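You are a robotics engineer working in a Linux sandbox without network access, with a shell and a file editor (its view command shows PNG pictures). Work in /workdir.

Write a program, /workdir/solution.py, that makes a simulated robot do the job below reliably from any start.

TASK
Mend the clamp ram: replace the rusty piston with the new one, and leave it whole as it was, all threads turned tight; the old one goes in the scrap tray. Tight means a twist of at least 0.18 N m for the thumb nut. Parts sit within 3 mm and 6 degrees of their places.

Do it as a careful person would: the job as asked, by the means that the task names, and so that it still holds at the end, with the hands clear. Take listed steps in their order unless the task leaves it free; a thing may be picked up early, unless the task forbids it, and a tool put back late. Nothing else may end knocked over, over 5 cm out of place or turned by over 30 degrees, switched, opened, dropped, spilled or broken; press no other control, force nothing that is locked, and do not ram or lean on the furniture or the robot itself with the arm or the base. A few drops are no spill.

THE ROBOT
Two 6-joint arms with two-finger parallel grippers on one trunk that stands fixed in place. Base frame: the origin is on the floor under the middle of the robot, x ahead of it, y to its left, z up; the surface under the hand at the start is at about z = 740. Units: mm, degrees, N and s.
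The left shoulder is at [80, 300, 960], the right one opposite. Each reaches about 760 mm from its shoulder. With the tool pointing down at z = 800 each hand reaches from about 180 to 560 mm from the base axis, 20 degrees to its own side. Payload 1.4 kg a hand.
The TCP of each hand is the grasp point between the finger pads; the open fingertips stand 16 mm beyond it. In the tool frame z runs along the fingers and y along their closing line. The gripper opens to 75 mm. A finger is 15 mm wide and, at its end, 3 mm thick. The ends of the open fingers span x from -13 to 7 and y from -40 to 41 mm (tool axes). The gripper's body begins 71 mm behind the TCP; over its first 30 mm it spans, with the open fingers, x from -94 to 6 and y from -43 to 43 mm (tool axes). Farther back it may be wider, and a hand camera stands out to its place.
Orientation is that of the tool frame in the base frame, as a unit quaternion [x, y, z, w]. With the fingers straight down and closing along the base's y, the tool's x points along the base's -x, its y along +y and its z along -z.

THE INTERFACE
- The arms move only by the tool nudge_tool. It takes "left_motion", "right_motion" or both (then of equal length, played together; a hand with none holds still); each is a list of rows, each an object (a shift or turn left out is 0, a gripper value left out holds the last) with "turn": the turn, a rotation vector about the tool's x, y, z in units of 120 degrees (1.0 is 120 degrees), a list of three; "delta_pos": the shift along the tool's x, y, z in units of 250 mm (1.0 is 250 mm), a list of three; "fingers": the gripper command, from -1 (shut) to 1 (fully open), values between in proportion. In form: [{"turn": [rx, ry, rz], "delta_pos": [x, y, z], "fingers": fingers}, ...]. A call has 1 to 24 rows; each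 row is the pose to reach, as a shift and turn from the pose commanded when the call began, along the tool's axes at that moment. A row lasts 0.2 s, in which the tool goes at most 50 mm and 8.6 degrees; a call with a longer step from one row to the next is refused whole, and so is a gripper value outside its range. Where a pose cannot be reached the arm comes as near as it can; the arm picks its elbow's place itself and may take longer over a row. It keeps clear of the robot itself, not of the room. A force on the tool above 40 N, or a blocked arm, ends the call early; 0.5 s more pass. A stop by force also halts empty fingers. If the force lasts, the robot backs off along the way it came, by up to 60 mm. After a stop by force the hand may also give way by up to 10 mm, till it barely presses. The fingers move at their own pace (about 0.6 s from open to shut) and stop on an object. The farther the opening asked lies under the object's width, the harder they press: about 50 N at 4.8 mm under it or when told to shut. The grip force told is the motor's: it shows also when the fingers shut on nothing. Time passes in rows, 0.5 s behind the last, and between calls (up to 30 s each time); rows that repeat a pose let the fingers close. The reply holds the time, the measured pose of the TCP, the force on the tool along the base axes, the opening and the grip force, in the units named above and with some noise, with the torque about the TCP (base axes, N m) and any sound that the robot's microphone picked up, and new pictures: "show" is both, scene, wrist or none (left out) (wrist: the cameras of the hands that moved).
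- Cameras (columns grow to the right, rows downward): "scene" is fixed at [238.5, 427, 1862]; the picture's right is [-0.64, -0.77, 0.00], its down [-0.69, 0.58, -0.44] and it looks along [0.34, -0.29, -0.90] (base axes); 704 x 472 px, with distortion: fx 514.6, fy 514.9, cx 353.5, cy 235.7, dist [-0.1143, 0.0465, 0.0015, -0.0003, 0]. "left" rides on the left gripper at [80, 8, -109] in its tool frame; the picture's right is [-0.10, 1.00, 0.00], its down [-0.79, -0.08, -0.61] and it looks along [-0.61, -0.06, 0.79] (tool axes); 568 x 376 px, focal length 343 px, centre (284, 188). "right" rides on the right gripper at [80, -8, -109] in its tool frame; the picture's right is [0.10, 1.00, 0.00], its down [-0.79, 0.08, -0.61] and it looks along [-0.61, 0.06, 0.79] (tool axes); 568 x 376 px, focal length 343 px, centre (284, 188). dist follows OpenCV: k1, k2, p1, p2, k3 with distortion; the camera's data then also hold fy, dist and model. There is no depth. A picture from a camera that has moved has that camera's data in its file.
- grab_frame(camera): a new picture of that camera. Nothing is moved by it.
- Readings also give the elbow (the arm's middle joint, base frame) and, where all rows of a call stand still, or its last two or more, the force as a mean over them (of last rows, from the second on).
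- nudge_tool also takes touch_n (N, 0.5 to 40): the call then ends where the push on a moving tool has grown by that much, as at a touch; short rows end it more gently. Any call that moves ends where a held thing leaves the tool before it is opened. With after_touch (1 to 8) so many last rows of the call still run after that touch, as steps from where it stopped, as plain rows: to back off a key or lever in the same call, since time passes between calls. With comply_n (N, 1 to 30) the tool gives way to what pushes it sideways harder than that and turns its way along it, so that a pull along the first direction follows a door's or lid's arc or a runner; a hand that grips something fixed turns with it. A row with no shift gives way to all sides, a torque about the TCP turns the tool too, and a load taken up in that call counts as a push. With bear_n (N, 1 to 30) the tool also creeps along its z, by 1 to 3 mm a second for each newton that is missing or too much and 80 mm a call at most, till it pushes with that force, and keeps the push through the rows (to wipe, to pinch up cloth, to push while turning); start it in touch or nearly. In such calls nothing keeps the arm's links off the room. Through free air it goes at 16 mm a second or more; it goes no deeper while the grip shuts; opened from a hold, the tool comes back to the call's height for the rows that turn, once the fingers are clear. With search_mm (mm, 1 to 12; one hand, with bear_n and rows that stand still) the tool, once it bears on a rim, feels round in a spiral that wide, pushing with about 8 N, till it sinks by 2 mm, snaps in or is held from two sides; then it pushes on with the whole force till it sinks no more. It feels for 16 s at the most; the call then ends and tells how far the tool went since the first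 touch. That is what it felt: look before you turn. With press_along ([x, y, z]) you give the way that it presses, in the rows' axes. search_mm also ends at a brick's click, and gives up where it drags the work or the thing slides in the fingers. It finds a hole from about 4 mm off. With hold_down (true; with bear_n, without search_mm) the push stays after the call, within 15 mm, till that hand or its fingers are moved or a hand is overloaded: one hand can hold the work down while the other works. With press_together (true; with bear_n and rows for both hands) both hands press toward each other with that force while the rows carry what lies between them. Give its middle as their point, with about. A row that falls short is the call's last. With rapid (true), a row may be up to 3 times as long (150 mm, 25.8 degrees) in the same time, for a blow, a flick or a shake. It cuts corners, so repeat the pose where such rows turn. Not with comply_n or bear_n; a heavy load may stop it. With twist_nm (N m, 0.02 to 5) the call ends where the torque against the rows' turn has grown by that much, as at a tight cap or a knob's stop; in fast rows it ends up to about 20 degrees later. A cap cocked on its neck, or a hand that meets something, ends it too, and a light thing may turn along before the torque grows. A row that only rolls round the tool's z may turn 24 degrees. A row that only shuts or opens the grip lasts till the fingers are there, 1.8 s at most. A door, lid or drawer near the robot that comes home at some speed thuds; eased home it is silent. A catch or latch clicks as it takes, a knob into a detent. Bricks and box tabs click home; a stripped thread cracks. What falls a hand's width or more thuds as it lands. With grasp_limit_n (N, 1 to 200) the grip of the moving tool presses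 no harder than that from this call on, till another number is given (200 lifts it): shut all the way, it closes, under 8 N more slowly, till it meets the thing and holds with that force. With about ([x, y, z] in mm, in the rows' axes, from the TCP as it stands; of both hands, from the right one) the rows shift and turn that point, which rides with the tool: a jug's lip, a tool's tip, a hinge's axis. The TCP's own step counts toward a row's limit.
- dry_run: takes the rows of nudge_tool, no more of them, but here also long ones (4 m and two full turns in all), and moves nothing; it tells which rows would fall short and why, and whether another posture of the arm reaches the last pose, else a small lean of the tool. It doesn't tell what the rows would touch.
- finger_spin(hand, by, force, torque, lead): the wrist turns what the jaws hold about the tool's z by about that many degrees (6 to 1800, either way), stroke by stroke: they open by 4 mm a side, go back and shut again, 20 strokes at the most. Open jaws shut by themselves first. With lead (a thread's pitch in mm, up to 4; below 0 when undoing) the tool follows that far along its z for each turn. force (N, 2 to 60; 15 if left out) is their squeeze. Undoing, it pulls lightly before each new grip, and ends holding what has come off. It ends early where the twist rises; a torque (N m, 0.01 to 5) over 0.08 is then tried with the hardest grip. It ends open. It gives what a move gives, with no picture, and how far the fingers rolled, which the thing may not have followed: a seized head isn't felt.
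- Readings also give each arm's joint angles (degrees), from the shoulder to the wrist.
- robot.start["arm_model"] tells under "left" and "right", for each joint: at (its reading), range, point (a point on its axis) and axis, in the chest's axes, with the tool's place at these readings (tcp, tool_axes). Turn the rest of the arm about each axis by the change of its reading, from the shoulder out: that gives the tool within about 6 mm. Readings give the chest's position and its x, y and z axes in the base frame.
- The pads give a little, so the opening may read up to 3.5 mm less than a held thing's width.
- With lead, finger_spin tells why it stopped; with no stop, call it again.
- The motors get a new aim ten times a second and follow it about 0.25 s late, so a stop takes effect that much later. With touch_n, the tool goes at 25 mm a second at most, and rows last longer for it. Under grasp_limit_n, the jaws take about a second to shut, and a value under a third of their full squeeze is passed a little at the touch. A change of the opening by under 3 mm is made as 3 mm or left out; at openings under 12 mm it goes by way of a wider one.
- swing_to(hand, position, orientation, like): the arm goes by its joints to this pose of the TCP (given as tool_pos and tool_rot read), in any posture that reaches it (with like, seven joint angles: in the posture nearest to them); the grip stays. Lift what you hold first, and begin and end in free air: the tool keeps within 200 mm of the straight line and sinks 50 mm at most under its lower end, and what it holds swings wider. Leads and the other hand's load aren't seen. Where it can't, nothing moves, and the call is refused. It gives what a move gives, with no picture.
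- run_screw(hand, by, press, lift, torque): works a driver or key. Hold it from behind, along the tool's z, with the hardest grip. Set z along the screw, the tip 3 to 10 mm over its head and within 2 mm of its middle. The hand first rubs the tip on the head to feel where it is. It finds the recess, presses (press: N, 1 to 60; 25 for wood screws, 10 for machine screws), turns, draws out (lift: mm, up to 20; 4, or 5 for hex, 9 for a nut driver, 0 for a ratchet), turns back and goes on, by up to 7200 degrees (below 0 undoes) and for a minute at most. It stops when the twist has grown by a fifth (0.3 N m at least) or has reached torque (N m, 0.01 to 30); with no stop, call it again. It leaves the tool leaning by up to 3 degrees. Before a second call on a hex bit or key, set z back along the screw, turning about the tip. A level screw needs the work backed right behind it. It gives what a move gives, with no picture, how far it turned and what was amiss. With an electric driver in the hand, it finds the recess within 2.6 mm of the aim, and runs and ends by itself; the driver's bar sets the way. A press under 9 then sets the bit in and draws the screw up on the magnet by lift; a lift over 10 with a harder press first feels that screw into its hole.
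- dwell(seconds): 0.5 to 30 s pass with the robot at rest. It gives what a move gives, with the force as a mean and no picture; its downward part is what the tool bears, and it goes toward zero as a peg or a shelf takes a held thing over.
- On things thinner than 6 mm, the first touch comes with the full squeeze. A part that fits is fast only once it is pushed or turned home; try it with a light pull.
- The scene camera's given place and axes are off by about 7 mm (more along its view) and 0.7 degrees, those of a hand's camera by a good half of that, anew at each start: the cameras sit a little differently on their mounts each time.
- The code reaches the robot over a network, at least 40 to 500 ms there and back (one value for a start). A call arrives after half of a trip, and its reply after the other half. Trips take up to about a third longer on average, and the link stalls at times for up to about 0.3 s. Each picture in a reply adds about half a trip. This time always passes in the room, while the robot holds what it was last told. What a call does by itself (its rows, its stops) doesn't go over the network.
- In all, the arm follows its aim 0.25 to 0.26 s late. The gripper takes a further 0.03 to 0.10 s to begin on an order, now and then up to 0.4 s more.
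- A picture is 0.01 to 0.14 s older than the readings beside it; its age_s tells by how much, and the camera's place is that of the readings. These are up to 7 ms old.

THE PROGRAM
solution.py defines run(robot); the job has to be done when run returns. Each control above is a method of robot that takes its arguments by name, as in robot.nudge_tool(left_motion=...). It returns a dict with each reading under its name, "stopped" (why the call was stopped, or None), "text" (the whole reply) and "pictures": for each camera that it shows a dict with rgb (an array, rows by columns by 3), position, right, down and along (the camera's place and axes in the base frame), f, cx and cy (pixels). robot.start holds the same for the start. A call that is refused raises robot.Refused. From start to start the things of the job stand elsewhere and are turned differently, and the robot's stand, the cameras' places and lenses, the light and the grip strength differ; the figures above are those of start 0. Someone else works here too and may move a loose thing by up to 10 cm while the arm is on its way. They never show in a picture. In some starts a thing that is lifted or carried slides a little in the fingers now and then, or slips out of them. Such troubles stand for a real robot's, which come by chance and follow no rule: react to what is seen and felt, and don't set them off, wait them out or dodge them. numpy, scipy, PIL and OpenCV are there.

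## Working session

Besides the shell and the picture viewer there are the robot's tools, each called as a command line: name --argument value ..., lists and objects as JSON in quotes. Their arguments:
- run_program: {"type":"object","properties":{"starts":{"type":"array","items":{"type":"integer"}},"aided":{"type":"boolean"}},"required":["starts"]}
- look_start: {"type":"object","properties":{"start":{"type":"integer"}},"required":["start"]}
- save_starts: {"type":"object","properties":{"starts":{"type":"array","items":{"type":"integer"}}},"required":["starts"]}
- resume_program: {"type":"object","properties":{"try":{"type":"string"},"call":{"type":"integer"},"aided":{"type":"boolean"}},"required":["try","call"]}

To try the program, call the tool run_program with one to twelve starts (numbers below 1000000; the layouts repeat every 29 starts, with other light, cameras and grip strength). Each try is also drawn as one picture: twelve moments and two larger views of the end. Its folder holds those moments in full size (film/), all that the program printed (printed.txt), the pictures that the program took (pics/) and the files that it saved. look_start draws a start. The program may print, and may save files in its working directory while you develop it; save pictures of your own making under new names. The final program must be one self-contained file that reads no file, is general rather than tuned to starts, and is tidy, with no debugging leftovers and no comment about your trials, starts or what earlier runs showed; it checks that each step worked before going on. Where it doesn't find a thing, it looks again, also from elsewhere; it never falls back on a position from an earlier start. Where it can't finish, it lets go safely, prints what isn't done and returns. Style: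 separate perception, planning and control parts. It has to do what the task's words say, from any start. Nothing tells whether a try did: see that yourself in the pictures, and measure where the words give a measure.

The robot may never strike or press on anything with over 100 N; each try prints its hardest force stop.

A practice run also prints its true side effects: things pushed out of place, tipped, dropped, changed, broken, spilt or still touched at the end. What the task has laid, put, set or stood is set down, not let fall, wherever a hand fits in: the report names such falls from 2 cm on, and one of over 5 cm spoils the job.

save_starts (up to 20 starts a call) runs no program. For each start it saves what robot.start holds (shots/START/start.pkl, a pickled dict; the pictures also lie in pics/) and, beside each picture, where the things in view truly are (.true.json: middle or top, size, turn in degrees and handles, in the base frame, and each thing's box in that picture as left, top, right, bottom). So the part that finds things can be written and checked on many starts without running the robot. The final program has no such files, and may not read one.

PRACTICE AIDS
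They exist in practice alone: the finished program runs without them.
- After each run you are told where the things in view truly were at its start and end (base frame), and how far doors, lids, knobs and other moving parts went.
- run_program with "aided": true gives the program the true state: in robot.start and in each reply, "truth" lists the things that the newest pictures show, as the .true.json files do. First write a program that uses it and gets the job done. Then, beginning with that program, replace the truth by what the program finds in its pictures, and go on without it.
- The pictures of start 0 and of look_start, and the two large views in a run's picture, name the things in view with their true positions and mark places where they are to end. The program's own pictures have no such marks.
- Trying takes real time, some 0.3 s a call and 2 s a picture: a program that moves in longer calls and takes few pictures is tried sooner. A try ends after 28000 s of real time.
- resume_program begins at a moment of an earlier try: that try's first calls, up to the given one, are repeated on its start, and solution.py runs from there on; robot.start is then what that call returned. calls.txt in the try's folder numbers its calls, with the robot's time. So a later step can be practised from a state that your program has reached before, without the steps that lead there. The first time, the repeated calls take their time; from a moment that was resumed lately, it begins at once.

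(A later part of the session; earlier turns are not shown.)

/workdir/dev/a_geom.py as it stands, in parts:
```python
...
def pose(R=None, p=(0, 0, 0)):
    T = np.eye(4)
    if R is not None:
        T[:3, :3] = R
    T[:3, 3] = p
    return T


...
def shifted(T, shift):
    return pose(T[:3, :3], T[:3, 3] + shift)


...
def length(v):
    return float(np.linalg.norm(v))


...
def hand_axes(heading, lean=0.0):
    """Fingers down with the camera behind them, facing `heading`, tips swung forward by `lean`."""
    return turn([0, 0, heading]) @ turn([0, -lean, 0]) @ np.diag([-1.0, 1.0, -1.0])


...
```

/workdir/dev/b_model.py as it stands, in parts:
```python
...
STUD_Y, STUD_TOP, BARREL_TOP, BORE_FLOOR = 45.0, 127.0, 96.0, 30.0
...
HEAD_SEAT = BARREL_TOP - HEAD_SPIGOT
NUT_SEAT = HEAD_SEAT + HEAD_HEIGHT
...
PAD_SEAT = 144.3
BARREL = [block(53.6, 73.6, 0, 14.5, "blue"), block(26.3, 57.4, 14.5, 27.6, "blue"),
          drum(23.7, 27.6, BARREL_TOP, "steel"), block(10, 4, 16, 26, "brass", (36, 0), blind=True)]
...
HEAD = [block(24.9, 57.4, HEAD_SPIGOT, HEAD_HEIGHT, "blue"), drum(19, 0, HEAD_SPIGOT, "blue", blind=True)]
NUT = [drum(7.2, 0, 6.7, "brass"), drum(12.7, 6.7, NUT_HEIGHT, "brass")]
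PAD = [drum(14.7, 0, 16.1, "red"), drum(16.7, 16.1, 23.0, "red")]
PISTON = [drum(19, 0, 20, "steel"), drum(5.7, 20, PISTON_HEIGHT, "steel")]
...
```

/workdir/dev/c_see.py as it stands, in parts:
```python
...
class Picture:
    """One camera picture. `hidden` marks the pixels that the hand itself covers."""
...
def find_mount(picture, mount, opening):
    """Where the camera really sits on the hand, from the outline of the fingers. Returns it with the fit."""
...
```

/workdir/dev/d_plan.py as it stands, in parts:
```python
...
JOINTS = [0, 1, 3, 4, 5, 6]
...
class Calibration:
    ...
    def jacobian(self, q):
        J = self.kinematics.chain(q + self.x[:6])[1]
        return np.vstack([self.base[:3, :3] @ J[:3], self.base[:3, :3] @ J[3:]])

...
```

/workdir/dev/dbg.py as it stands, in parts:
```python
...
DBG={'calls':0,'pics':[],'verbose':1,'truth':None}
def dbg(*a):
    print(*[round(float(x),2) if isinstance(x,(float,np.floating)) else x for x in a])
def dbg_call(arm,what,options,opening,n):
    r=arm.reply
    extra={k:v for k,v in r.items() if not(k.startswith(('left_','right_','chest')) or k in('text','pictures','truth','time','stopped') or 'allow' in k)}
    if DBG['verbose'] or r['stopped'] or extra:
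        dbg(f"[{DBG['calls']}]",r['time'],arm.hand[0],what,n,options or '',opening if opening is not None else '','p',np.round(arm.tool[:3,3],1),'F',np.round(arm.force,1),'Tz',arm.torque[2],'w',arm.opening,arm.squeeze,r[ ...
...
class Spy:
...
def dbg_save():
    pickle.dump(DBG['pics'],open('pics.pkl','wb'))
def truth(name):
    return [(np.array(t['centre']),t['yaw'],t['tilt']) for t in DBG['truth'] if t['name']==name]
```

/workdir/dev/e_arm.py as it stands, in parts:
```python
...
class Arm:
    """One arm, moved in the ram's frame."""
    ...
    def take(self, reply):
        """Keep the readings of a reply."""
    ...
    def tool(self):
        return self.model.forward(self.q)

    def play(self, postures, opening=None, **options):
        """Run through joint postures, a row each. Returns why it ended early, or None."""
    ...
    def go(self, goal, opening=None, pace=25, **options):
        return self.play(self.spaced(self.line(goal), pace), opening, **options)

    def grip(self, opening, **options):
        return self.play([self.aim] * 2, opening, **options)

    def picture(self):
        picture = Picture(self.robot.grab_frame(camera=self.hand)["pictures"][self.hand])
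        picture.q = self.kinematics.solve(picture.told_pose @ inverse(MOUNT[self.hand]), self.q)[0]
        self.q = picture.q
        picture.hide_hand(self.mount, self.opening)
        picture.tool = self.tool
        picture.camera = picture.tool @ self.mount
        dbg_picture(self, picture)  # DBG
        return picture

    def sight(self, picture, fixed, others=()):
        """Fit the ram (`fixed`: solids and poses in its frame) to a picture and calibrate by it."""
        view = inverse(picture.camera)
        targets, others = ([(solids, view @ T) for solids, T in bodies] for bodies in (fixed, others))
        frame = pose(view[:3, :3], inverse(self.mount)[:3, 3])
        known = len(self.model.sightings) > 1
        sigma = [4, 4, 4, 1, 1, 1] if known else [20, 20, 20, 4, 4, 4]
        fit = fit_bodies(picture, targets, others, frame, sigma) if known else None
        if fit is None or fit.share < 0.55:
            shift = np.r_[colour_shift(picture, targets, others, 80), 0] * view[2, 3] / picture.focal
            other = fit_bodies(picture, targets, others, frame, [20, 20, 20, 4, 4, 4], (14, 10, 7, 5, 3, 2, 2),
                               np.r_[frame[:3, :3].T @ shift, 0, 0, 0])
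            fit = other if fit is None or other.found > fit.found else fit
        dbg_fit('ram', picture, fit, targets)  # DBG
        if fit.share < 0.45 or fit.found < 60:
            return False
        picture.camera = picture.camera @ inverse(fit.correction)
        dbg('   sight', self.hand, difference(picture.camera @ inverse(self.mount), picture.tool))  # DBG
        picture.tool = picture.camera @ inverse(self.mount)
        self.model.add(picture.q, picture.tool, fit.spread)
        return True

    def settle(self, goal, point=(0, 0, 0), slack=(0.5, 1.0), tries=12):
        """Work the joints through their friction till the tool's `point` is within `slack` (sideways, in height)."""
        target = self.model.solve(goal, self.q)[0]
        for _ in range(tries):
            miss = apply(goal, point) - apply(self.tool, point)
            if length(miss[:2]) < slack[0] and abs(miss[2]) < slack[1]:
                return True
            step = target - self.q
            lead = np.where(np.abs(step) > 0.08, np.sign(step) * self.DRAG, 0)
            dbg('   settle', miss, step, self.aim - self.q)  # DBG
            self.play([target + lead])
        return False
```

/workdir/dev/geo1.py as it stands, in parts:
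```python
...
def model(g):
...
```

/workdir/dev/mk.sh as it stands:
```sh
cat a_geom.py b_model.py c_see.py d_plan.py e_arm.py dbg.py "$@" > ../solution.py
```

View /tmp/a.png

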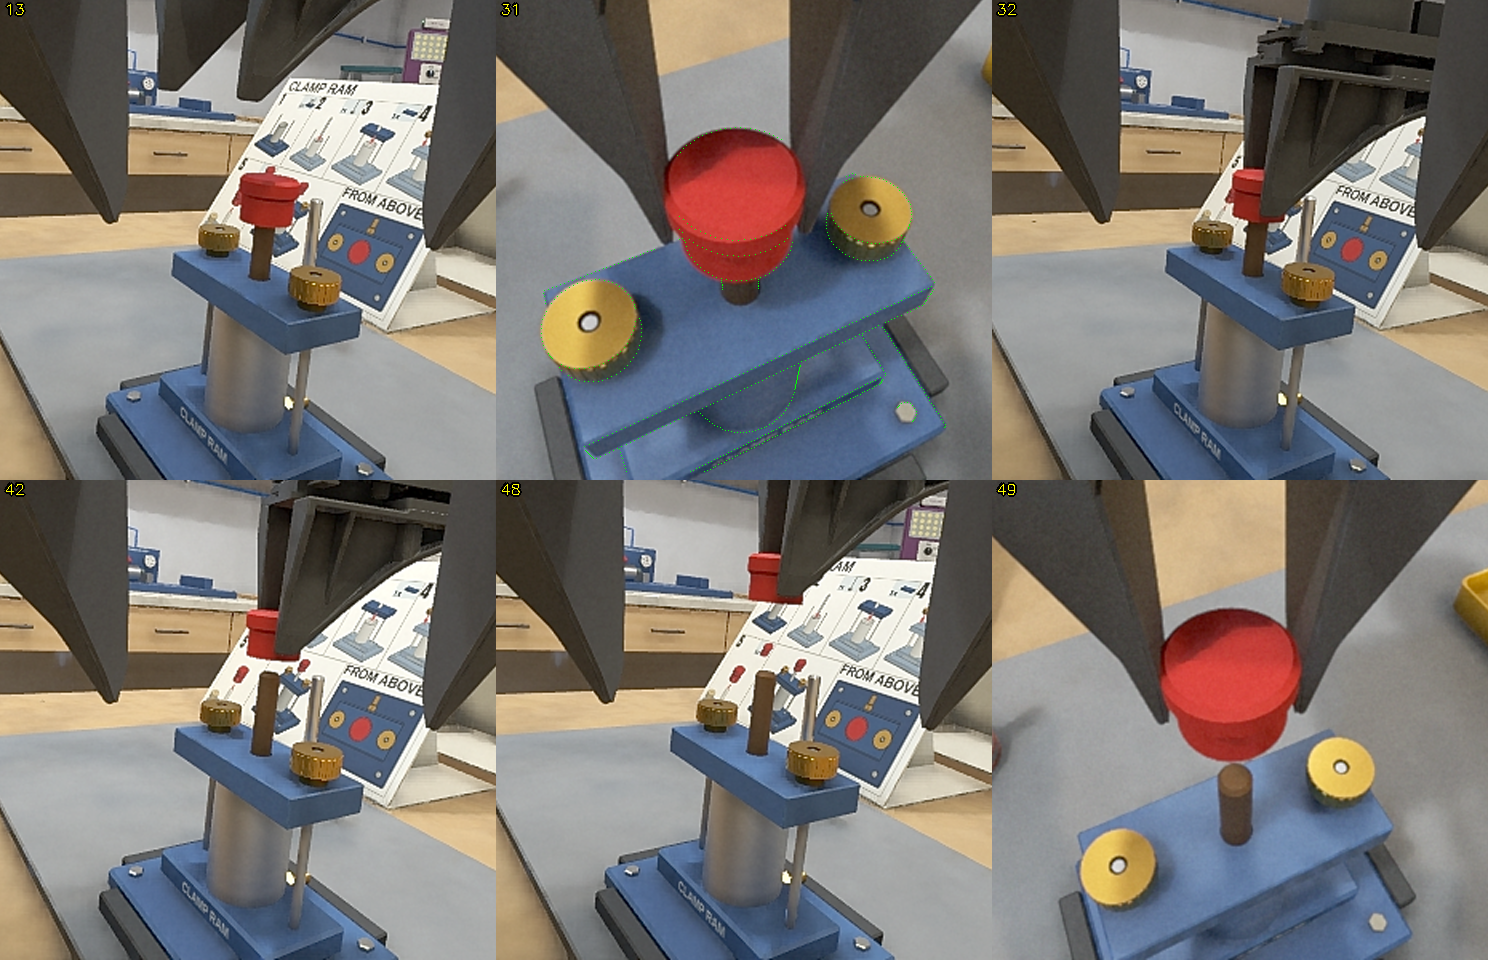

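```bash
cd /workdir/dev; cat > x2.py <<'E'
def run(robot):
    robot=Spy(robot);DBG['verbose']=0
    L=Arm(robot,'left',np.eye(4))
    L.go(shifted(L.tool,[0,0,90]));L.go(pose(hand_axes(-20),(440,200,960)))
    for j in range(5):
        q0=L.aim.copy();p0=L.tool[:3,3];J=L.model.jacobian(L.q)[:3];qs=L.q.copy();out=[];oth=[]
        st=[0.06,0.12,0.12,0.12,0.1][j]
        seq=list(range(1,13))+list(range(11,-13,-1))+list(range(-11,1))
        for k in seq:
            q=q0.copy();q[j]+=st*k;L.play([q]);d=L.tool[:3,3]-p0
            out.append(d@J[:,j]/(J[:,j]@J[:,j]));oth.append(length(d-out[-1]*J[:,j]))
        print('J',j,'mm/deg',round(length(J[:,j]),1),'lag0',q0-qs);print(' cmd',' '.join(f'{st*k:5.2f}' for k in seq));print(' got',' '.join(f'{x:5.2f}' for x in out));print(' oth',' '.join(f'{x:5.1f}' for x in oth))
    for k in range(6):
        L.take(robot.dwell(seconds=1));print(L.tool[:3,3],L.force)
E
sh mk.sh x2.py
```

```text
(no output)
```

run_program --starts '[12]'

```text
start 12: the program ran to its end; ended at 209 s after 248 calls; force stops 0; side effects: none; picture: runs/008_start12/film.png
truly, at the start (base frame, mm): new piston middle [537.0, 231.0, 816.0], turned 134.0 degrees; ram head middle [385.0, 110.0, 852.0], turned -90.0 degrees; rubber pad middle [385.0, 110.0, 908.0], turned -90.0 degrees; thumb nut middle [385.0, 155.0, 871.0], turned -90.0 degrees; thumb nut middle [385.0, 65.0, 871.0], turned -90.0 degrees; ram scrap top [435.0, -190.0, 756.0], turned -90.0 degrees; scrap tray middle [435.0, -190.0, 767.0], turned -90.0 degrees; ram barrel middle [385.0, 110.0, 815.0], turned -90.0 degrees; ram kit board middle [455.0, 110.0, 752.0], turned -90.0 degrees; ram leaflet middle [746.0, 418.0, 873.0], turned -93.0 degrees
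truly, at the end (base frame, mm): new piston middle [537.0, 231.0, 816.0], turned 134.0 degrees; ram head middle [385.0, 110.0, 852.0], turned -90.0 degrees; rubber pad middle [385.0, 110.0, 908.0], turned -90.0 degrees; thumb nut middle [385.0, 155.0, 871.0], turned -90.0 degrees; thumb nut middle [385.0, 65.0, 871.0], turned -90.0 degrees; ram scrap top [435.0, -190.0, 756.0], turned -90.0 degrees; scrap tray middle [435.0, -190.0, 767.0], turned -90.0 degrees; ram barrel middle [385.0, 110.0, 815.0], turned -90.0 degrees; ram kit board middle [455.0, 110.0, 752.0], turned -90.0 degrees; ram leaflet middle [746.0, 418.0, 873.0], turned -93.0 degrees
55 -0.55 -0.62 -1.17 -1.41 -1.37 -1.40 -1.19 -1.19 -1.15 -0.93 -0.90 -0.90 -0.90 -0.80 -0.42 -0.41 -0.30 -0.34
 oth   0.1   0.7   0.7   0.4   0.6   1.3   0.4   0.4   0.5   1.1   1.1   0.6   0.4   0.5   0.4   0.8   0.7   0.8   0.9   1.0   0.9   0.5   1.6   1.6   1.6   1.9   1.8   1.8   2.9   2.8   2.8   2.6   1.6   2.6   2.7   2.6   3.1   3.1   3.0   3.5   3.4   3.4   3.4   3.4   3.4   3.2   2.8   2.9
J 3 mm/deg 4.3 lag0 [ 0.09 -0.13  0.13  0.13  0.1  -0.1 ]
 cmd  0.12  0.24  0.36  0.48  0.60  0.72  0.84  0.96  1.08  1.20  1.32  1.44  1.32  1.20  1.08  0.96  0.84  0.72  0.60  0.48  0.36  0.24  0.12  0.00 -0.12 -0.24 -0.36 -0.48 -0.60 -0.72 -0.84 -0.96 -1.08 -1.20 -1.32 -1.44 -1.32 -1.20 -1.08 -0.96 -0.84 -0.72 -0.60 -0.48 -0.36 -0.24 -0.12  0.00
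 got  0.01  0.70  0.68  0.68  0.76  0.83  0.80  1.04  1.06  1.11  1.48  1.54  1.66  1.50  1.30  1.25  1.28  1.02  1.03  0.76  0.78  0.66  0.39  0.39  0.38 -0.12 -0.12 -0.10 -0.25 -0.33 -0.36 -0.62 -0.61 -0.96 -0.89 -0.91 -0.88 -0.96 -0.93 -0.92 -0.76 -0.30 -0.51 -0.48 -0.42 -0.09 -0.09  0.08
 oth   0.2   1.1   0.9   1.0   1.1   1.1   1.6   1.5   1.7   1.5   2.5   1.3   1.4   0.6   0.7   0.8   0.8   0.7   0.7   0.7   0.8   0.2   0.3   0.4   0.7   0.5   0.6   0.3   0.9   0.7   0.6   0.6   0.8   1.0   1.1   1.1   1.0   1.0   0.7   0.9   2.5   1.1   0.5   0.5   0.6   1.7   1.2   1.6
J 4 mm/deg 2.9 lag0 [ 0.22 -0.2  -0.08  0.17  0.12  0.03]
 cmd  0.10  0.20  0.30  0.40  0.50  0.60  0.70  0.80  0.90  1.00  1.10  1.20  1.10  1.00  0.90  0.80  0.70  0.60  0.50  0.40  0.30  0.20  0.10  0.00 -0.10 -0.20 -0.30 -0.40 -0.50 -0.60 -0.70 -0.80 -0.90 -1.00 -1.10 -1.20 -1.10 -1.00 -0.90 -0.80 -0.70 -0.60 -0.50 -0.40 -0.30 -0.20 -0.10  0.00
 got -0.27 -0.14 -0.14 -0.00 -0.05  0.35  0.24  0.29  0.48  0.29  0.57  0.55  0.34  0.49  0.36  0.36  0.36  0.23  0.68  0.26  0.25  0.05 -0.02 -0.02 -0.10 -0.12 -0.44 -0.26 -0.44 -0.75 -0.46 -0.90 -0.82 -0.95 -1.09 -1.05 -1.05 -1.01 -0.79 -0.83 -0.83 -0.71 -0.99 -0.71 -0.71 -0.54 -0.54 -0.51
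 oth   0.2   0.4   0.4   0.9   0.9   2.8   2.8   2.6   1.0   0.7   0.6   0.5   0.9   1.3   1.1   1.1   1.1   1.3   1.3   1.2   1.1   0.3   0.2   0.2   0.2   0.2   0.1   0.1   0.6   1.2   1.0   1.0   0.9   1.0   0.6   1.0   1.0   0.9   1.3   1.2   1.2   1.1   1.0   0.8   0.8   0.9   0.9   1.3
[439.2 199.9 958.5] [-3.3  0.3 -2.2]
[439.3 199.9 958.6] [-2.2 -0.4 -1.1]
[439.6 200.4 958.8] [ 2.7 -1.1 -0.3]
[439.5 199.9 958.8] [ 0.3 -0.3 -0.2]
[439.5 199.9 958.8] [-0.2 -0.2 -0.6]
[439.6 200.  958.9] [ 0.1  0.2 -0.8]
```

```bash
cd /workdir; head -8 runs/008*/printed.txt
```

```text
J 0 mm/deg 6.9 lag0 [ 0.18  0.2   0.04  0.01  0.21 -0.48]
 cmd  0.06  0.12  0.18  0.24  0.30  0.36  0.42  0.48  0.54  0.60  0.66  0.72  0.66  0.60  0.54  0.48  0.42  0.36  0.30  0.24  0.18  0.12  0.06  0.00 -0.06 -0.12 -0.18 -0.24 -0.30 -0.36 -0.42 -0.48 -0.54 -0.60 -0.66 -0.72 -0.66 -0.60 -0.54 -0.48 -0.42 -0.36 -0.30 -0.24 -0.18 -0.12 -0.06  0.00
 got  0.02  0.07  0.07  0.11  0.11  0.18  0.23  0.36  0.36  0.36  0.46  0.46  0.43  0.44  0.40  0.40  0.19  0.29  0.29  0.29  0.29  0.30  0.23  0.16  0.16  0.16  0.08  0.08  0.04  0.04  0.03 -0.26 -0.31 -0.36 -0.39 -0.39 -0.37 -0.41 -0.39 -0.38 -0.38 -0.39 -0.37 -0.31 -0.22 -0.26 -0.19 -0.19
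 oth   0.7   1.1   1.1   1.9   1.9   2.2   2.0   1.8   1.8   1.8   1.9   1.8   2.2   3.2   3.3   3.2   3.3   3.3   3.3   3.3   3.4   3.5   3.4   1.3   0.7   0.6   0.6   0.6   0.4   0.4   0.4   0.3   0.3   0.4   0.8   0.8   0.7   0.9   0.8   0.8   0.9   0.8   1.1   0.9   1.3   1.2   1.0   1.1
J 1 mm/deg 6.5 lag0 [ 0.35  0.14 -0.14  0.02  0.34  0.16]
 cmd  0.12  0.24  0.36  0.48  0.60  0.72  0.84  0.96  1.08  1.20  1.32  1.44  1.32  1.20  1.08  0.96  0.84  0.72  0.60  0.48  0.36  0.24  0.12  0.00 -0.12 -0.24 -0.36 -0.48 -0.60 -0.72 -0.84 -0.96 -1.08 -1.20 -1.32 -1.44 -1.32 -1.20 -1.08 -0.96 -0.84 -0.72 -0.60 -0.48 -0.36 -0.24 -0.12  0.00
 got  0.00  0.05  0.06  0.09  0.46  0.52  0.46  0.49  0.54  0.65  0.97  1.03  1.02  1.02  1.32  1.32  1.09  1.05  1.05  1.03  1.22  1.22  1.17  0.69  0.68  0.66  0.58  0.40  0.32  0.34  0.34  0.20 -0.34 -0.34 -0.34 -0.42 -0.55 -0.52 -0.52 -0.35 -0.32 -0.32 -0.55 -0.60 -0.54 -0.34  0.00  0.02
 oth   0.6   0.6   0.8   0.7   1.1   0.8   1.4   1.3   1.2   0.9   0.7   1.1   1.2   1.2   0.8   0.6   0.1   1.0   0.8   1.1   0.9   0.9   1.0   1.3   1.0   0.9   0.9   1.0   1.7   1.2   0.7   0.6   1.7   1.7   1.1   1.1   0.7   1.2   1.1   0.5   1.0   1.0   1.0   1.6   1.7   1.2   1.3   2.0
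```

```bash
cd /workdir/dev; cat > x2.py <<'E'
def run(robot):
    robot=Spy(robot);DBG['verbose']=0
    L=Arm(robot,'left',np.eye(4))
    L.go(shifted(L.tool,[0,0,90]))
    def show(G):
        print(L.reply['time'],L.tool[:3,3]-G[:3,3],L.force,L.torque,np.array(L.reply['left_joint angles'])[JOINTS]-L.aim)
    for p,mode in(((440,200,960),'dwell'),((440,200,930),'rows'),((430,210,930),'long')):
        G=pose(hand_axes(-20),p);L.go(G);print(mode);show(G)
        for k in range(10):
            if mode=='dwell': L.take(robot.dwell(seconds=0.5))
            elif mode=='rows': L.play([L.aim])
            else: L.play([L.aim]*10)
            show(G)
    print(L.reply['text'])
E
sh mk.sh x2.py
```

```text
(no output)
```

run_program --starts '[12]'

```text
start 12: the program ran to its end; ended at 51 s after 34 calls; force stops 0; side effects: none; picture: runs/009_start12/film.png
truly, at the start (base frame, mm): new piston middle [537.0, 231.0, 816.0], turned 134.0 degrees; ram head middle [385.0, 110.0, 852.0], turned -90.0 degrees; rubber pad middle [385.0, 110.0, 908.0], turned -90.0 degrees; thumb nut middle [385.0, 155.0, 871.0], turned -90.0 degrees; thumb nut middle [385.0, 65.0, 871.0], turned -90.0 degrees; ram scrap top [435.0, -190.0, 756.0], turned -90.0 degrees; scrap tray middle [435.0, -190.0, 767.0], turned -90.0 degrees; ram barrel middle [385.0, 110.0, 815.0], turned -90.0 degrees; ram kit board middle [455.0, 110.0, 752.0], turned -90.0 degrees; ram leaflet middle [746.0, 418.0, 873.0], turned -93.0 degrees
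truly, at the end (base frame, mm): new piston middle [537.0, 231.0, 816.0], turned 134.0 degrees; ram head middle [385.0, 110.0, 852.0], turned -90.0 degrees; rubber pad middle [385.0, 110.0, 908.0], turned -90.0 degrees; thumb nut middle [385.0, 155.0, 871.0], turned -90.0 degrees; thumb nut middle [385.0, 65.0, 871.0], turned -90.0 degrees; ram scrap top [435.0, -190.0, 756.0], turned -90.0 degrees; scrap tray middle [435.0, -190.0, 767.0], turned -90.0 degrees; ram barrel middle [385.0, 110.0, 815.0], turned -90.0 degrees; ram kit board middle [455.0, 110.0, 752.0], turned -90.0 degrees; ram leaflet middle [746.0, 418.0, 873.0], turned -93.0 degrees
7  0.83 -0.43  0.3  -0.1   0.23]
19.8 [ 0.1  0.3 -3.6] [ 4.4 -0.7  0.8] [0.02 0.06 0.02] [-0.17  0.83 -0.43  0.3  -0.1   0.23]
20.6 [ 0.   0.3 -3.6] [ 4.3 -1.8  1. ] [ 0.   -0.01  0.  ] [-0.17  0.83 -0.43  0.3  -0.1   0.23]
21.4 [ 0.   0.3 -3.6] [ 4.5 -1.2  1.2] [-0.03  0.02  0.07] [-0.17  0.83 -0.43  0.3  -0.1   0.23]
22.2 [ 0.   0.3 -3.6] [ 4.2 -1.5  1.2] [-0.01  0.02  0.01] [-0.17  0.83 -0.43  0.3  -0.1   0.23]
23.0 [ 0.   0.3 -3.6] [ 4.3 -1.3  0.9] [-0.03  0.01  0.04] [-0.17  0.73 -0.43  0.3  -0.1   0.23]
23.8 [-0.   0.3 -3.5] [ 4.4 -0.8  0.5] [-0.03  0.03  0.04] [-0.17  0.73 -0.43  0.3  -0.1   0.23]
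long
24.6 [ 0.4 -1.5 -4.3] [ 6.1 -2.1  1.4] [-0.02  0.04  0.02] [ 0.18  1.04 -0.62  0.38 -0.1   0.17]
27.2 [-0.2 -0.7 -4.1] [ 4.9 -1.9  0.5] [0.02 0.01 0.03] [ 0.08  1.04 -0.52  0.48 -0.1   0.07]
29.8 [-0.2 -0.6 -4.1] [ 4.4 -2.6  0.9] [0.01 0.06 0.03] [-0.02  1.04 -0.52  0.48 -0.1   0.07]
32.5 [-0.3 -0.4 -4.1] [ 3.6 -1.3  1. ] [0.02 0.04 0.02] [-0.02  0.94 -0.52  0.48 -0.1   0.07]
35.1 [-0.3 -0.3 -4. ] [ 4.1 -0.9 -0.9] [-0.02  0.03  0.04] [-0.02  0.94 -0.52  0.48 -0.1   0.07]
37.7 [-0.3 -0.2 -4. ] [ 4.6 -1.9  0.8] [-0.01  0.04  0.04] [-0.02  0.94 -0.52  0.48 -0.1   0.07]
40.2 [-0.4 -0.1 -4. ] [ 3.6 -2.2  0.8] [-0.01  0.    0.02] [-0.02  0.94 -0.42  0.48 -0.1   0.07]
42.8 [-0.4 -0.  -4. ] [ 4.2 -1.1  0.5] [-0.01  0.02  0.06] [-0.02  0.94 -0.42  0.48 -0.1   0.07]
45.5 [-0.4  0.  -4. ] [ 3.9 -1.7 -0.2] [0.02 0.03 0.04] [-0.02  0.94 -0.42  0.38 -0.1   0.07]
48.1 [-0.4  0.1 -3.9] [ 3.2 -1.5  0.7] [0.03 0.04 0.02] [-0.02  0.84 -0.42  0.38 -0.1   0.07]
50.7 [-0.5  0.2 -3.9] [ 3.3 -0.8  0.2] [0.   0.06 0.04] [-0.12  0.84 -0.42  0.38 -0.1   0.07]
time: 50.7
left_tool_pos: [429.5, 210.2, 926.1]
left_tool_rot: [0.172, 0.985, 0.0, -0.008]
left_contact_force: [3.3, -0.8, 0.2]
left_mean force: [3.59, -1.03, 0.52]
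left_torque: [0.0, 0.06, 0.04]
left_grip_width: 75.0
left_grip_force: 0.1
left_joint angles: [14.2, 36.1, 0.0, 69.3, 75.4, 89.9, -5.6]
left_elbow: [230.1, 257.0, 1173.0]
right_tool_pos: [397.9, -302.2, 884.8]
right_tool_rot: [-0.001, 1.0, -0.004, 0.002]
right_contact_force: [-0.4, 0.1, 1.2]
right_mean force: [0.0, -0.17, -0.17]
right_torque: [0.01, 0.0, 0.01]
right_grip_width: 75.0
right_grip_force: 0.1
right_joint angles: [-0.1, 26.8, 0.0, 93.3, 59.8, 90.4, -0.2]
right_elbow: [199.0, -300.0, 1195.9]
left joints allow a turn about the tool's z of: [110.0, -130.0]
chest position: [-0.1, 0.0, 960.1]
chest axes: [[1.0, 0.0, 0.0], [0.0, 1.0, 0.0], [0.0, 0.0, 1.0]]
```

```bash
cd /workdir; head -26 runs/009*/printed.txt
```

```text
dwell
3.8 [0.4 0.4 1.3] [-8.6  2.4 -3. ] [-0.04 -0.07  0.  ] [-0.17 -0.07 -0.23  0.1  -0.1   0.43]
5.0 [0.5 0.4 1.4] [-4.7  2.3 -1.1] [-0.05 -0.04  0.04] [-0.17 -0.07 -0.23  0.1  -0.1   0.43]
6.0 [0.5 0.3 1.4] [-5.5  2.4 -2.5] [-0.03 -0.01  0.01] [-0.17 -0.07 -0.23  0.1  -0.1   0.43]
7.1 [0.5 0.2 1.4] [-5.9  2.3 -2.2] [-0.05 -0.03  0.  ] [-0.17 -0.07 -0.23  0.1  -0.1   0.43]
8.2 [0.6 0.2 1.4] [-4.4  2.  -1.8] [-0.02 -0.06  0.04] [-0.17 -0.07 -0.23  0.1  -0.1   0.43]
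9.3 [0.6 0.1 1.4] [-4.9  2.  -1.8] [-0.03  0.01  0.03] [-0.17 -0.07 -0.23  0.1  -0.1   0.43]
10.4 [0.6 0.1 1.4] [-4.2  1.7 -1. ] [-0.04 -0.04  0.07] [-0.17 -0.07 -0.23  0.1  -0.1   0.43]
11.5 [ 0.6 -0.   1.4] [-4.3  1.9 -2.3] [ 0.02 -0.05  0.03] [-0.17 -0.07 -0.33  0.1  -0.1   0.43]
12.6 [ 0.6 -0.   1.4] [-4.1  1.6 -1.5] [-0.01  0.    0.  ] [-0.17 -0.07 -0.33  0.1  -0.1   0.43]
13.6 [ 0.6 -0.   1.4] [-4.2  1.5 -0.5] [-0.03 -0.02  0.02] [-0.17 -0.07 -0.33  0.1  -0.1   0.43]
14.7 [ 0.7 -0.1  1.4] [-4.7  1.7 -2.2] [-0.06 -0.01  0.01] [-0.17 -0.07 -0.33  0.1  -0.1   0.33]
rows
15.7 [ 0.4  0.5 -3.4] [ 7.5 -1.3  1.8] [-0.02  0.05  0.03] [-0.17  0.83 -0.53  0.3  -0.2   0.23]
16.5 [ 0.1  0.3 -3.6] [ 4.9 -1.1  0.9] [-0.02  0.07  0.03] [-0.17  0.83 -0.53  0.3  -0.1   0.23]
17.3 [ 0.1  0.3 -3.6] [ 4.5 -1.2  2.1] [-0.05  0.04  0.06] [-0.17  0.83 -0.43  0.3  -0.1   0.23]
18.1 [ 0.1  0.3 -3.6] [ 4.7 -0.4  1.2] [0.04 0.03 0.02] [-0.17  0.83 -0.43  0.3  -0.1   0.23]
18.9 [ 0.1  0.3 -3.6] [5.  0.  1.1] [-0.01  0.04  0.02] [-0.17  0.83 -0.43  0.3  -0.1   0.23]
19.8 [ 0.1  0.3 -3.6] [ 4.4 -0.7  0.8] [0.02 0.06 0.02] [-0.17  0.83 -0.43  0.3  -0.1   0.23]
20.6 [ 0.   0.3 -3.6] [ 4.3 -1.8  1. ] [ 0.   -0.01  0.  ] [-0.17  0.83 -0.43  0.3  -0.1   0.23]
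21.4 [ 0.   0.3 -3.6] [ 4.5 -1.2  1.2] [-0.03  0.02  0.07] [-0.17  0.83 -0.43  0.3  -0.1   0.23]
22.2 [ 0.   0.3 -3.6] [ 4.2 -1.5  1.2] [-0.01  0.02  0.01] [-0.17  0.83 -0.43  0.3  -0.1   0.23]
23.0 [ 0.   0.3 -3.6] [ 4.3 -1.3  0.9] [-0.03  0.01  0.04] [-0.17  0.73 -0.43  0.3  -0.1   0.23]
23.8 [-0.   0.3 -3.5] [ 4.4 -0.8  0.5] [-0.03  0.03  0.04] [-0.17  0.73 -0.43  0.3  -0.1   0.23]
long
24.6 [ 0.4 -1.5 -4.3] [ 6.1 -2.1  1.4] [-0.02  0.04  0.02] [ 0.18  1.04 -0.62  0.38 -0.1   0.17]
```

```bash
cd /workdir/dev; cat >> dbg.py <<'E'
class _P(pickle.Pickler):
    def persistent_id(s,o):
        if isinstance(o,Spy): return 'robot'
        if isinstance(o,type) and globals().get(o.__name__) is o and o.__module__==Spy.__module__: return 'c:'+o.__name__
        if isinstance(o,list):
            for k in('BARREL','HEAD','NUT','PAD','PISTON','TRAY'):
                if globals().get(k) is o: return 'c:'+k
def dbg_checkpoint(name,state):
    _P(open(f'ck_{name}.pkl','wb')).dump((DBG['calls'],DBG['truth'],state));print('CHECKPOINT',name,'call',DBG['calls'])
def dbg_restore(robot,run,name):
    import glob
    class U(pickle.Unpickler):
        def persistent_load(s,p): return robot if p=='robot' else globals()[p[2:]]
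    DBG['calls'],DBG['truth'],state=U(open(glob.glob(f'/workdir/runs/{run}*/ck_{name}.pkl')[0],'rb')).load();return state
E
python3 - <<'E'
s=open('e_arm.py').read()
a=s.index("            step = target - self.q");b=s.index("        return False\n",a)
s=s[:a]+'''            step, lead = target - self.q, self.aim - self.q
            way = np.sign(step) * (np.abs(step) > 0.06)
            lead = np.where(way * lead < 0.4 * self.DRAG, 0.4 * way * self.DRAG, lead)
            self.play([self.q + lead + 0.7 * step])
'''+s[b:]
s=s.replace('''    def picture(self):''','''    def spin(self, **options):
        self.take(self.robot.finger_spin(hand=self.hand, **options))
        self.aim = self.q
        dbg_call(self, 'spin', options, None, 0)  # DBG

    def picture(self):''')
open('e_arm.py','w').write(s)
E
cat > x0.py <<'E'
def run(robot):
    robot=Spy(robot);DBG['truth']=robot.start.get('truth')
    try: exp(robot)
    finally: dbg_save()
def view(A,tgt,yaw,lean,dist):
    Rm=hand_axes(yaw,lean);cam=np.array(tgt)-Rm@np.array([-0.45,0,0.89])*dist
    return pose(Rm,cam-Rm@np.array([80,0,-109.]))
at=lambda y,z:pose(p=(0,y,z))
ram={'barrel':(BARREL,at(0,0)),'head':(HEAD,at(0,HEAD_SEAT)),'nl':(NUT,at(45,NUT_SEAT)),'nr':(NUT,at(-45,NUT_SEAT)),'piston':(PISTON,at(0,BORE_FLOOR)),'pad':(PAD,at(0,PAD_SEAT))}
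def look(A): p=A.picture();A.sight(p,list(ram.values()));return p
c=np.array([385,110,752.])
def rel(*ns): dbg('   T',*[f"{n}: {t[0]-c} {t[1]} {t[2]};" for n in ns for t in truth(n)])
def quiet(f,*a,**k):
    DBG['verbose']=0;n=DBG['calls'];o=f(*a,**k);DBG['verbose']=1;dbg('   q',f.__name__,o,DBG['calls']-n,f.__self__.tool[:3,3]);return o
E
cat > x1.py <<'E'
def exp(robot):
    base=pose(p=-c)
    L=Arm(robot,'left',base);R=Arm(robot,'right',base)
    for A in(L,R):
        A.mount,f=find_mount(Picture(robot.start['pictures'][A.hand]),A.mount,A.opening)
    L.go(shifted(L.tool,[-30,0,100]))
    for v in((-20,20,330),(-60,0,290),(0,0,290)):
        L.go(view(L,(0,0,80),*v));look(L)
    R.go(shifted(R.tool,[-30,0,60]));R.go(view(R,(0,0,110),50,45,330));look(R)
    G=pose(hand_axes(-20,0),(0,0,PAD_SEAT+24))
    L.go(shifted(G,[0,0,30]),55);look(L)
    L.go(G,pace=10);quiet(L.settle,G,slack=(1,1.5))
    L.grip(0);del ram['pad']
    L.go(shifted(G,[0,0,50]),pace=8)
    P=pose(hand_axes(-20,0),(20,300,24))
    L.go(shifted(P,[0,0,190]));L.go(shifted(P,[0,0,15]));L.picture()
    L.go(shifted(P,[0,0,-10]),pace=2,touch_n=4);L.picture();rel('rubber pad')
    L.grip(55);L.go(shifted(P,[0,0,50]));L.picture();rel('rubber pad')
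    L.go(shifted(P,[0,0,190]))
    G=pose(hand_axes(20,0),(0,45,NUT_SEAT+19))
    L.go(shifted(G,[0,0,60]),40);look(L);L.go(shifted(G,[0,0,20]));look(L)
    L.go(G,pace=8);quiet(L.settle,G,slack=(1,1));look(L)
    dbg_checkpoint('nut',(L,R))
    for k in range(4):
        L.spin(by=-360,lead=-1.0);print(L.reply['text'].split('left_tool_pos')[0],L.reply['left_joint angles']);R.picture();rel('thumb nut','ram barrel')
        L.picture()
E
sh mk.sh x0.py x1.py
```

```text
(no output)
```

run_program --starts '[12]' --aided true

```text
start 12: the program ran to its end; ended at 269 s after 46 calls; force stops 0; side effects: none; picture: runs/010_start12/film.png
truly, at the start (base frame, mm): new piston middle [537.0, 231.0, 816.0], turned 134.0 degrees; ram head middle [385.0, 110.0, 852.0], turned -90.0 degrees; rubber pad middle [385.0, 110.0, 908.0], turned -90.0 degrees; thumb nut middle [385.0, 155.0, 871.0], turned -90.0 degrees; thumb nut middle [385.0, 65.0, 871.0], turned -90.0 degrees; ram scrap top [435.0, -190.0, 756.0], turned -90.0 degrees; scrap tray middle [435.0, -190.0, 767.0], turned -90.0 degrees; ram barrel middle [385.0, 110.0, 815.0], turned -90.0 degrees; ram kit board middle [455.0, 110.0, 752.0], turned -90.0 degrees; ram leaflet middle [746.0, 418.0, 873.0], turned -93.0 degrees
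truly, at the end (base frame, mm): new piston middle [537.0, 231.0, 816.0], turned 134.0 degrees; ram head middle [385.0, 110.0, 853.0], turned -91.0 degrees; rubber pad middle [412.0, 410.0, 764.0], turned -90.0 degrees; thumb nut middle [385.0, 155.0, 872.0], turned -32.0 degrees; thumb nut middle [385.0, 65.0, 871.0], turned -90.0 degrees; rusty piston middle [385.0, 110.0, 846.0], turned -90.0 degrees; ram scrap top [435.0, -190.0, 756.0], turned -90.0 degrees; ram barrel middle [385.0, 110.0, 815.0], turned -90.0 degrees; ram kit board middle [455.0, 110.0, 752.0], turned -90.0 degrees; scrap tray middle [435.0, -190.0, 767.0], turned -90.0 degrees; ram leaflet middle [746.0, 418.0, 873.0], turned -93.0 degrees
 {'stopped in row 13 (left hand)': "the force on the tool changed by as much as was asked; the commanded pose now lies on the row's line, as far along as the tool got"}
   T rubber pad: [ 26. 301.  13.] -90.0 1;
[22] 37.5 l nudge 2  55 p [ 23.5 302.   25.1] F [-1.  -0.8  0.7] Tz 0.0 w 55.4 0.1  
[23] 39.0 l nudge 4   p [ 16.2 299.2  68.3] F [-3.5 -1.1 -1.9] Tz 0.02 w 55.4 0.0  
   T rubber pad: [ 27. 300.  12.] -90.0 0;
[25] 41.6 l nudge 8   p [ 16.8 298.6 209.1] F [-2.1  0.2 -1.6] Tz -0.04 w 55.4 0.0  
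[26] 44.8 l nudge 13  40 p [ -2.3  47.7 190.4] F [-1.7  1.2 -0.6] Tz -0.07 w 40.5 0.1  
[27]   fit ram 0.62 222 [0.23 0.22 0.31 0.15 0.1  0.11]
   sight left [ 1.01  1.15  0.43 -0.11 -0.05  0.32]
[28] 46.6 l nudge 4   p [  3.   46.5 154.2] F [0.5 0.6 0.9] Tz -0.05 w 40.5 0.1  
[29]   fit ram 0.61 225 [0.16 0.1  0.23 0.13 0.08 0.1 ]
   sight left [ 0.53 -0.02  0.68  0.19  0.01  0.04]
[30] 48.6 l nudge 5   p [  1.8  45.  135.2] F [-0.4  1.7  1.7] Tz -0.03 w 40.5 0.0  
   q settle True 3 [ -0.84  44.59 130.48]
[34]   fit ram 0.58 252 [0.12 0.07 0.17 0.09 0.07 0.08]
   sight left [ 0.27 -0.4  -0.58  0.09  0.02  0.05]
CHECKPOINT nut call 34
[35] 119.5 l spin 0 {'by': -360, 'lead': -1.0}  p [  1.8  46.2 125.5] F [ 1.4 -0.3  0.6] Tz -0.04 w 75.0 0.0  {'fingers rolled': -63.0, 'strokes': 4}
time: 119.5
 [17.4, 17.7, 0.0, 107.8, 51.7, 89.4, 100.6]
   T thumb nut: [  0.  45. 120.] -32.0 0; thumb nut: [  0. -45. 119.] -90.0 0; ram barrel: [ 0.  0. 63.] -90.0 0;
[38] 178.5 l spin 0 {'by': -360, 'lead': -1.0}  p [  2.6  46.1 112.6] F [-4.2 -0.   1.6] Tz -0.02 w 53.6 12.6 the arm has no room for the strokes {'fingers rolled': -3.0, 'strokes': 3}
time: 178.5
 [18.0, 17.5, 0.0, 111.3, 49.5, 89.0, 117.6]
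   T thumb nut: [  0.  45. 120.] -32.0 0; thumb nut: [  0. -45. 119.] -90.0 0; ram barrel: [ 0.  0. 63.] -90.0 0;
[41] 204.6 l spin 0 {'by': -360, 'lead': -1.0}  p [ -0.4  53.4 105.8] F [-0.1 -1.4 -0. ] Tz -0.01 w 52.2 11.6 the arm has no room for the strokes {'fingers rolled': -3.0, 'strokes': 3}
time: 204.6
 [17.2, 18.0, 0.0, 112.1, 49.4, 89.3, 117.7]
   T thumb nut: [  0.  45. 120.] -32.0 0; thumb nut: [  0. -45. 119.] -90.0 0; ram barrel: [ 0.  0. 63.] -90.0 0;
[44] 268.2 l spin 0 {'by': -360, 'lead': -1.0}  p [ 1.  53.7 88.7] F [0.  0.1 1. ] Tz -0.02 w 75.0 0.1  {'fingers rolled': -3.0, 'strokes': 3}
time: 268.2
 [16.9, 20.1, 0.0, 113.8, 45.7, 88.9, 117.7]
   T thumb nut: [  0.  45. 120.] -32.0 0; thumb nut: [  0. -45. 119.] -90.0 0; ram barrel: [ 0.  0. 63.] -90.0 0;
```

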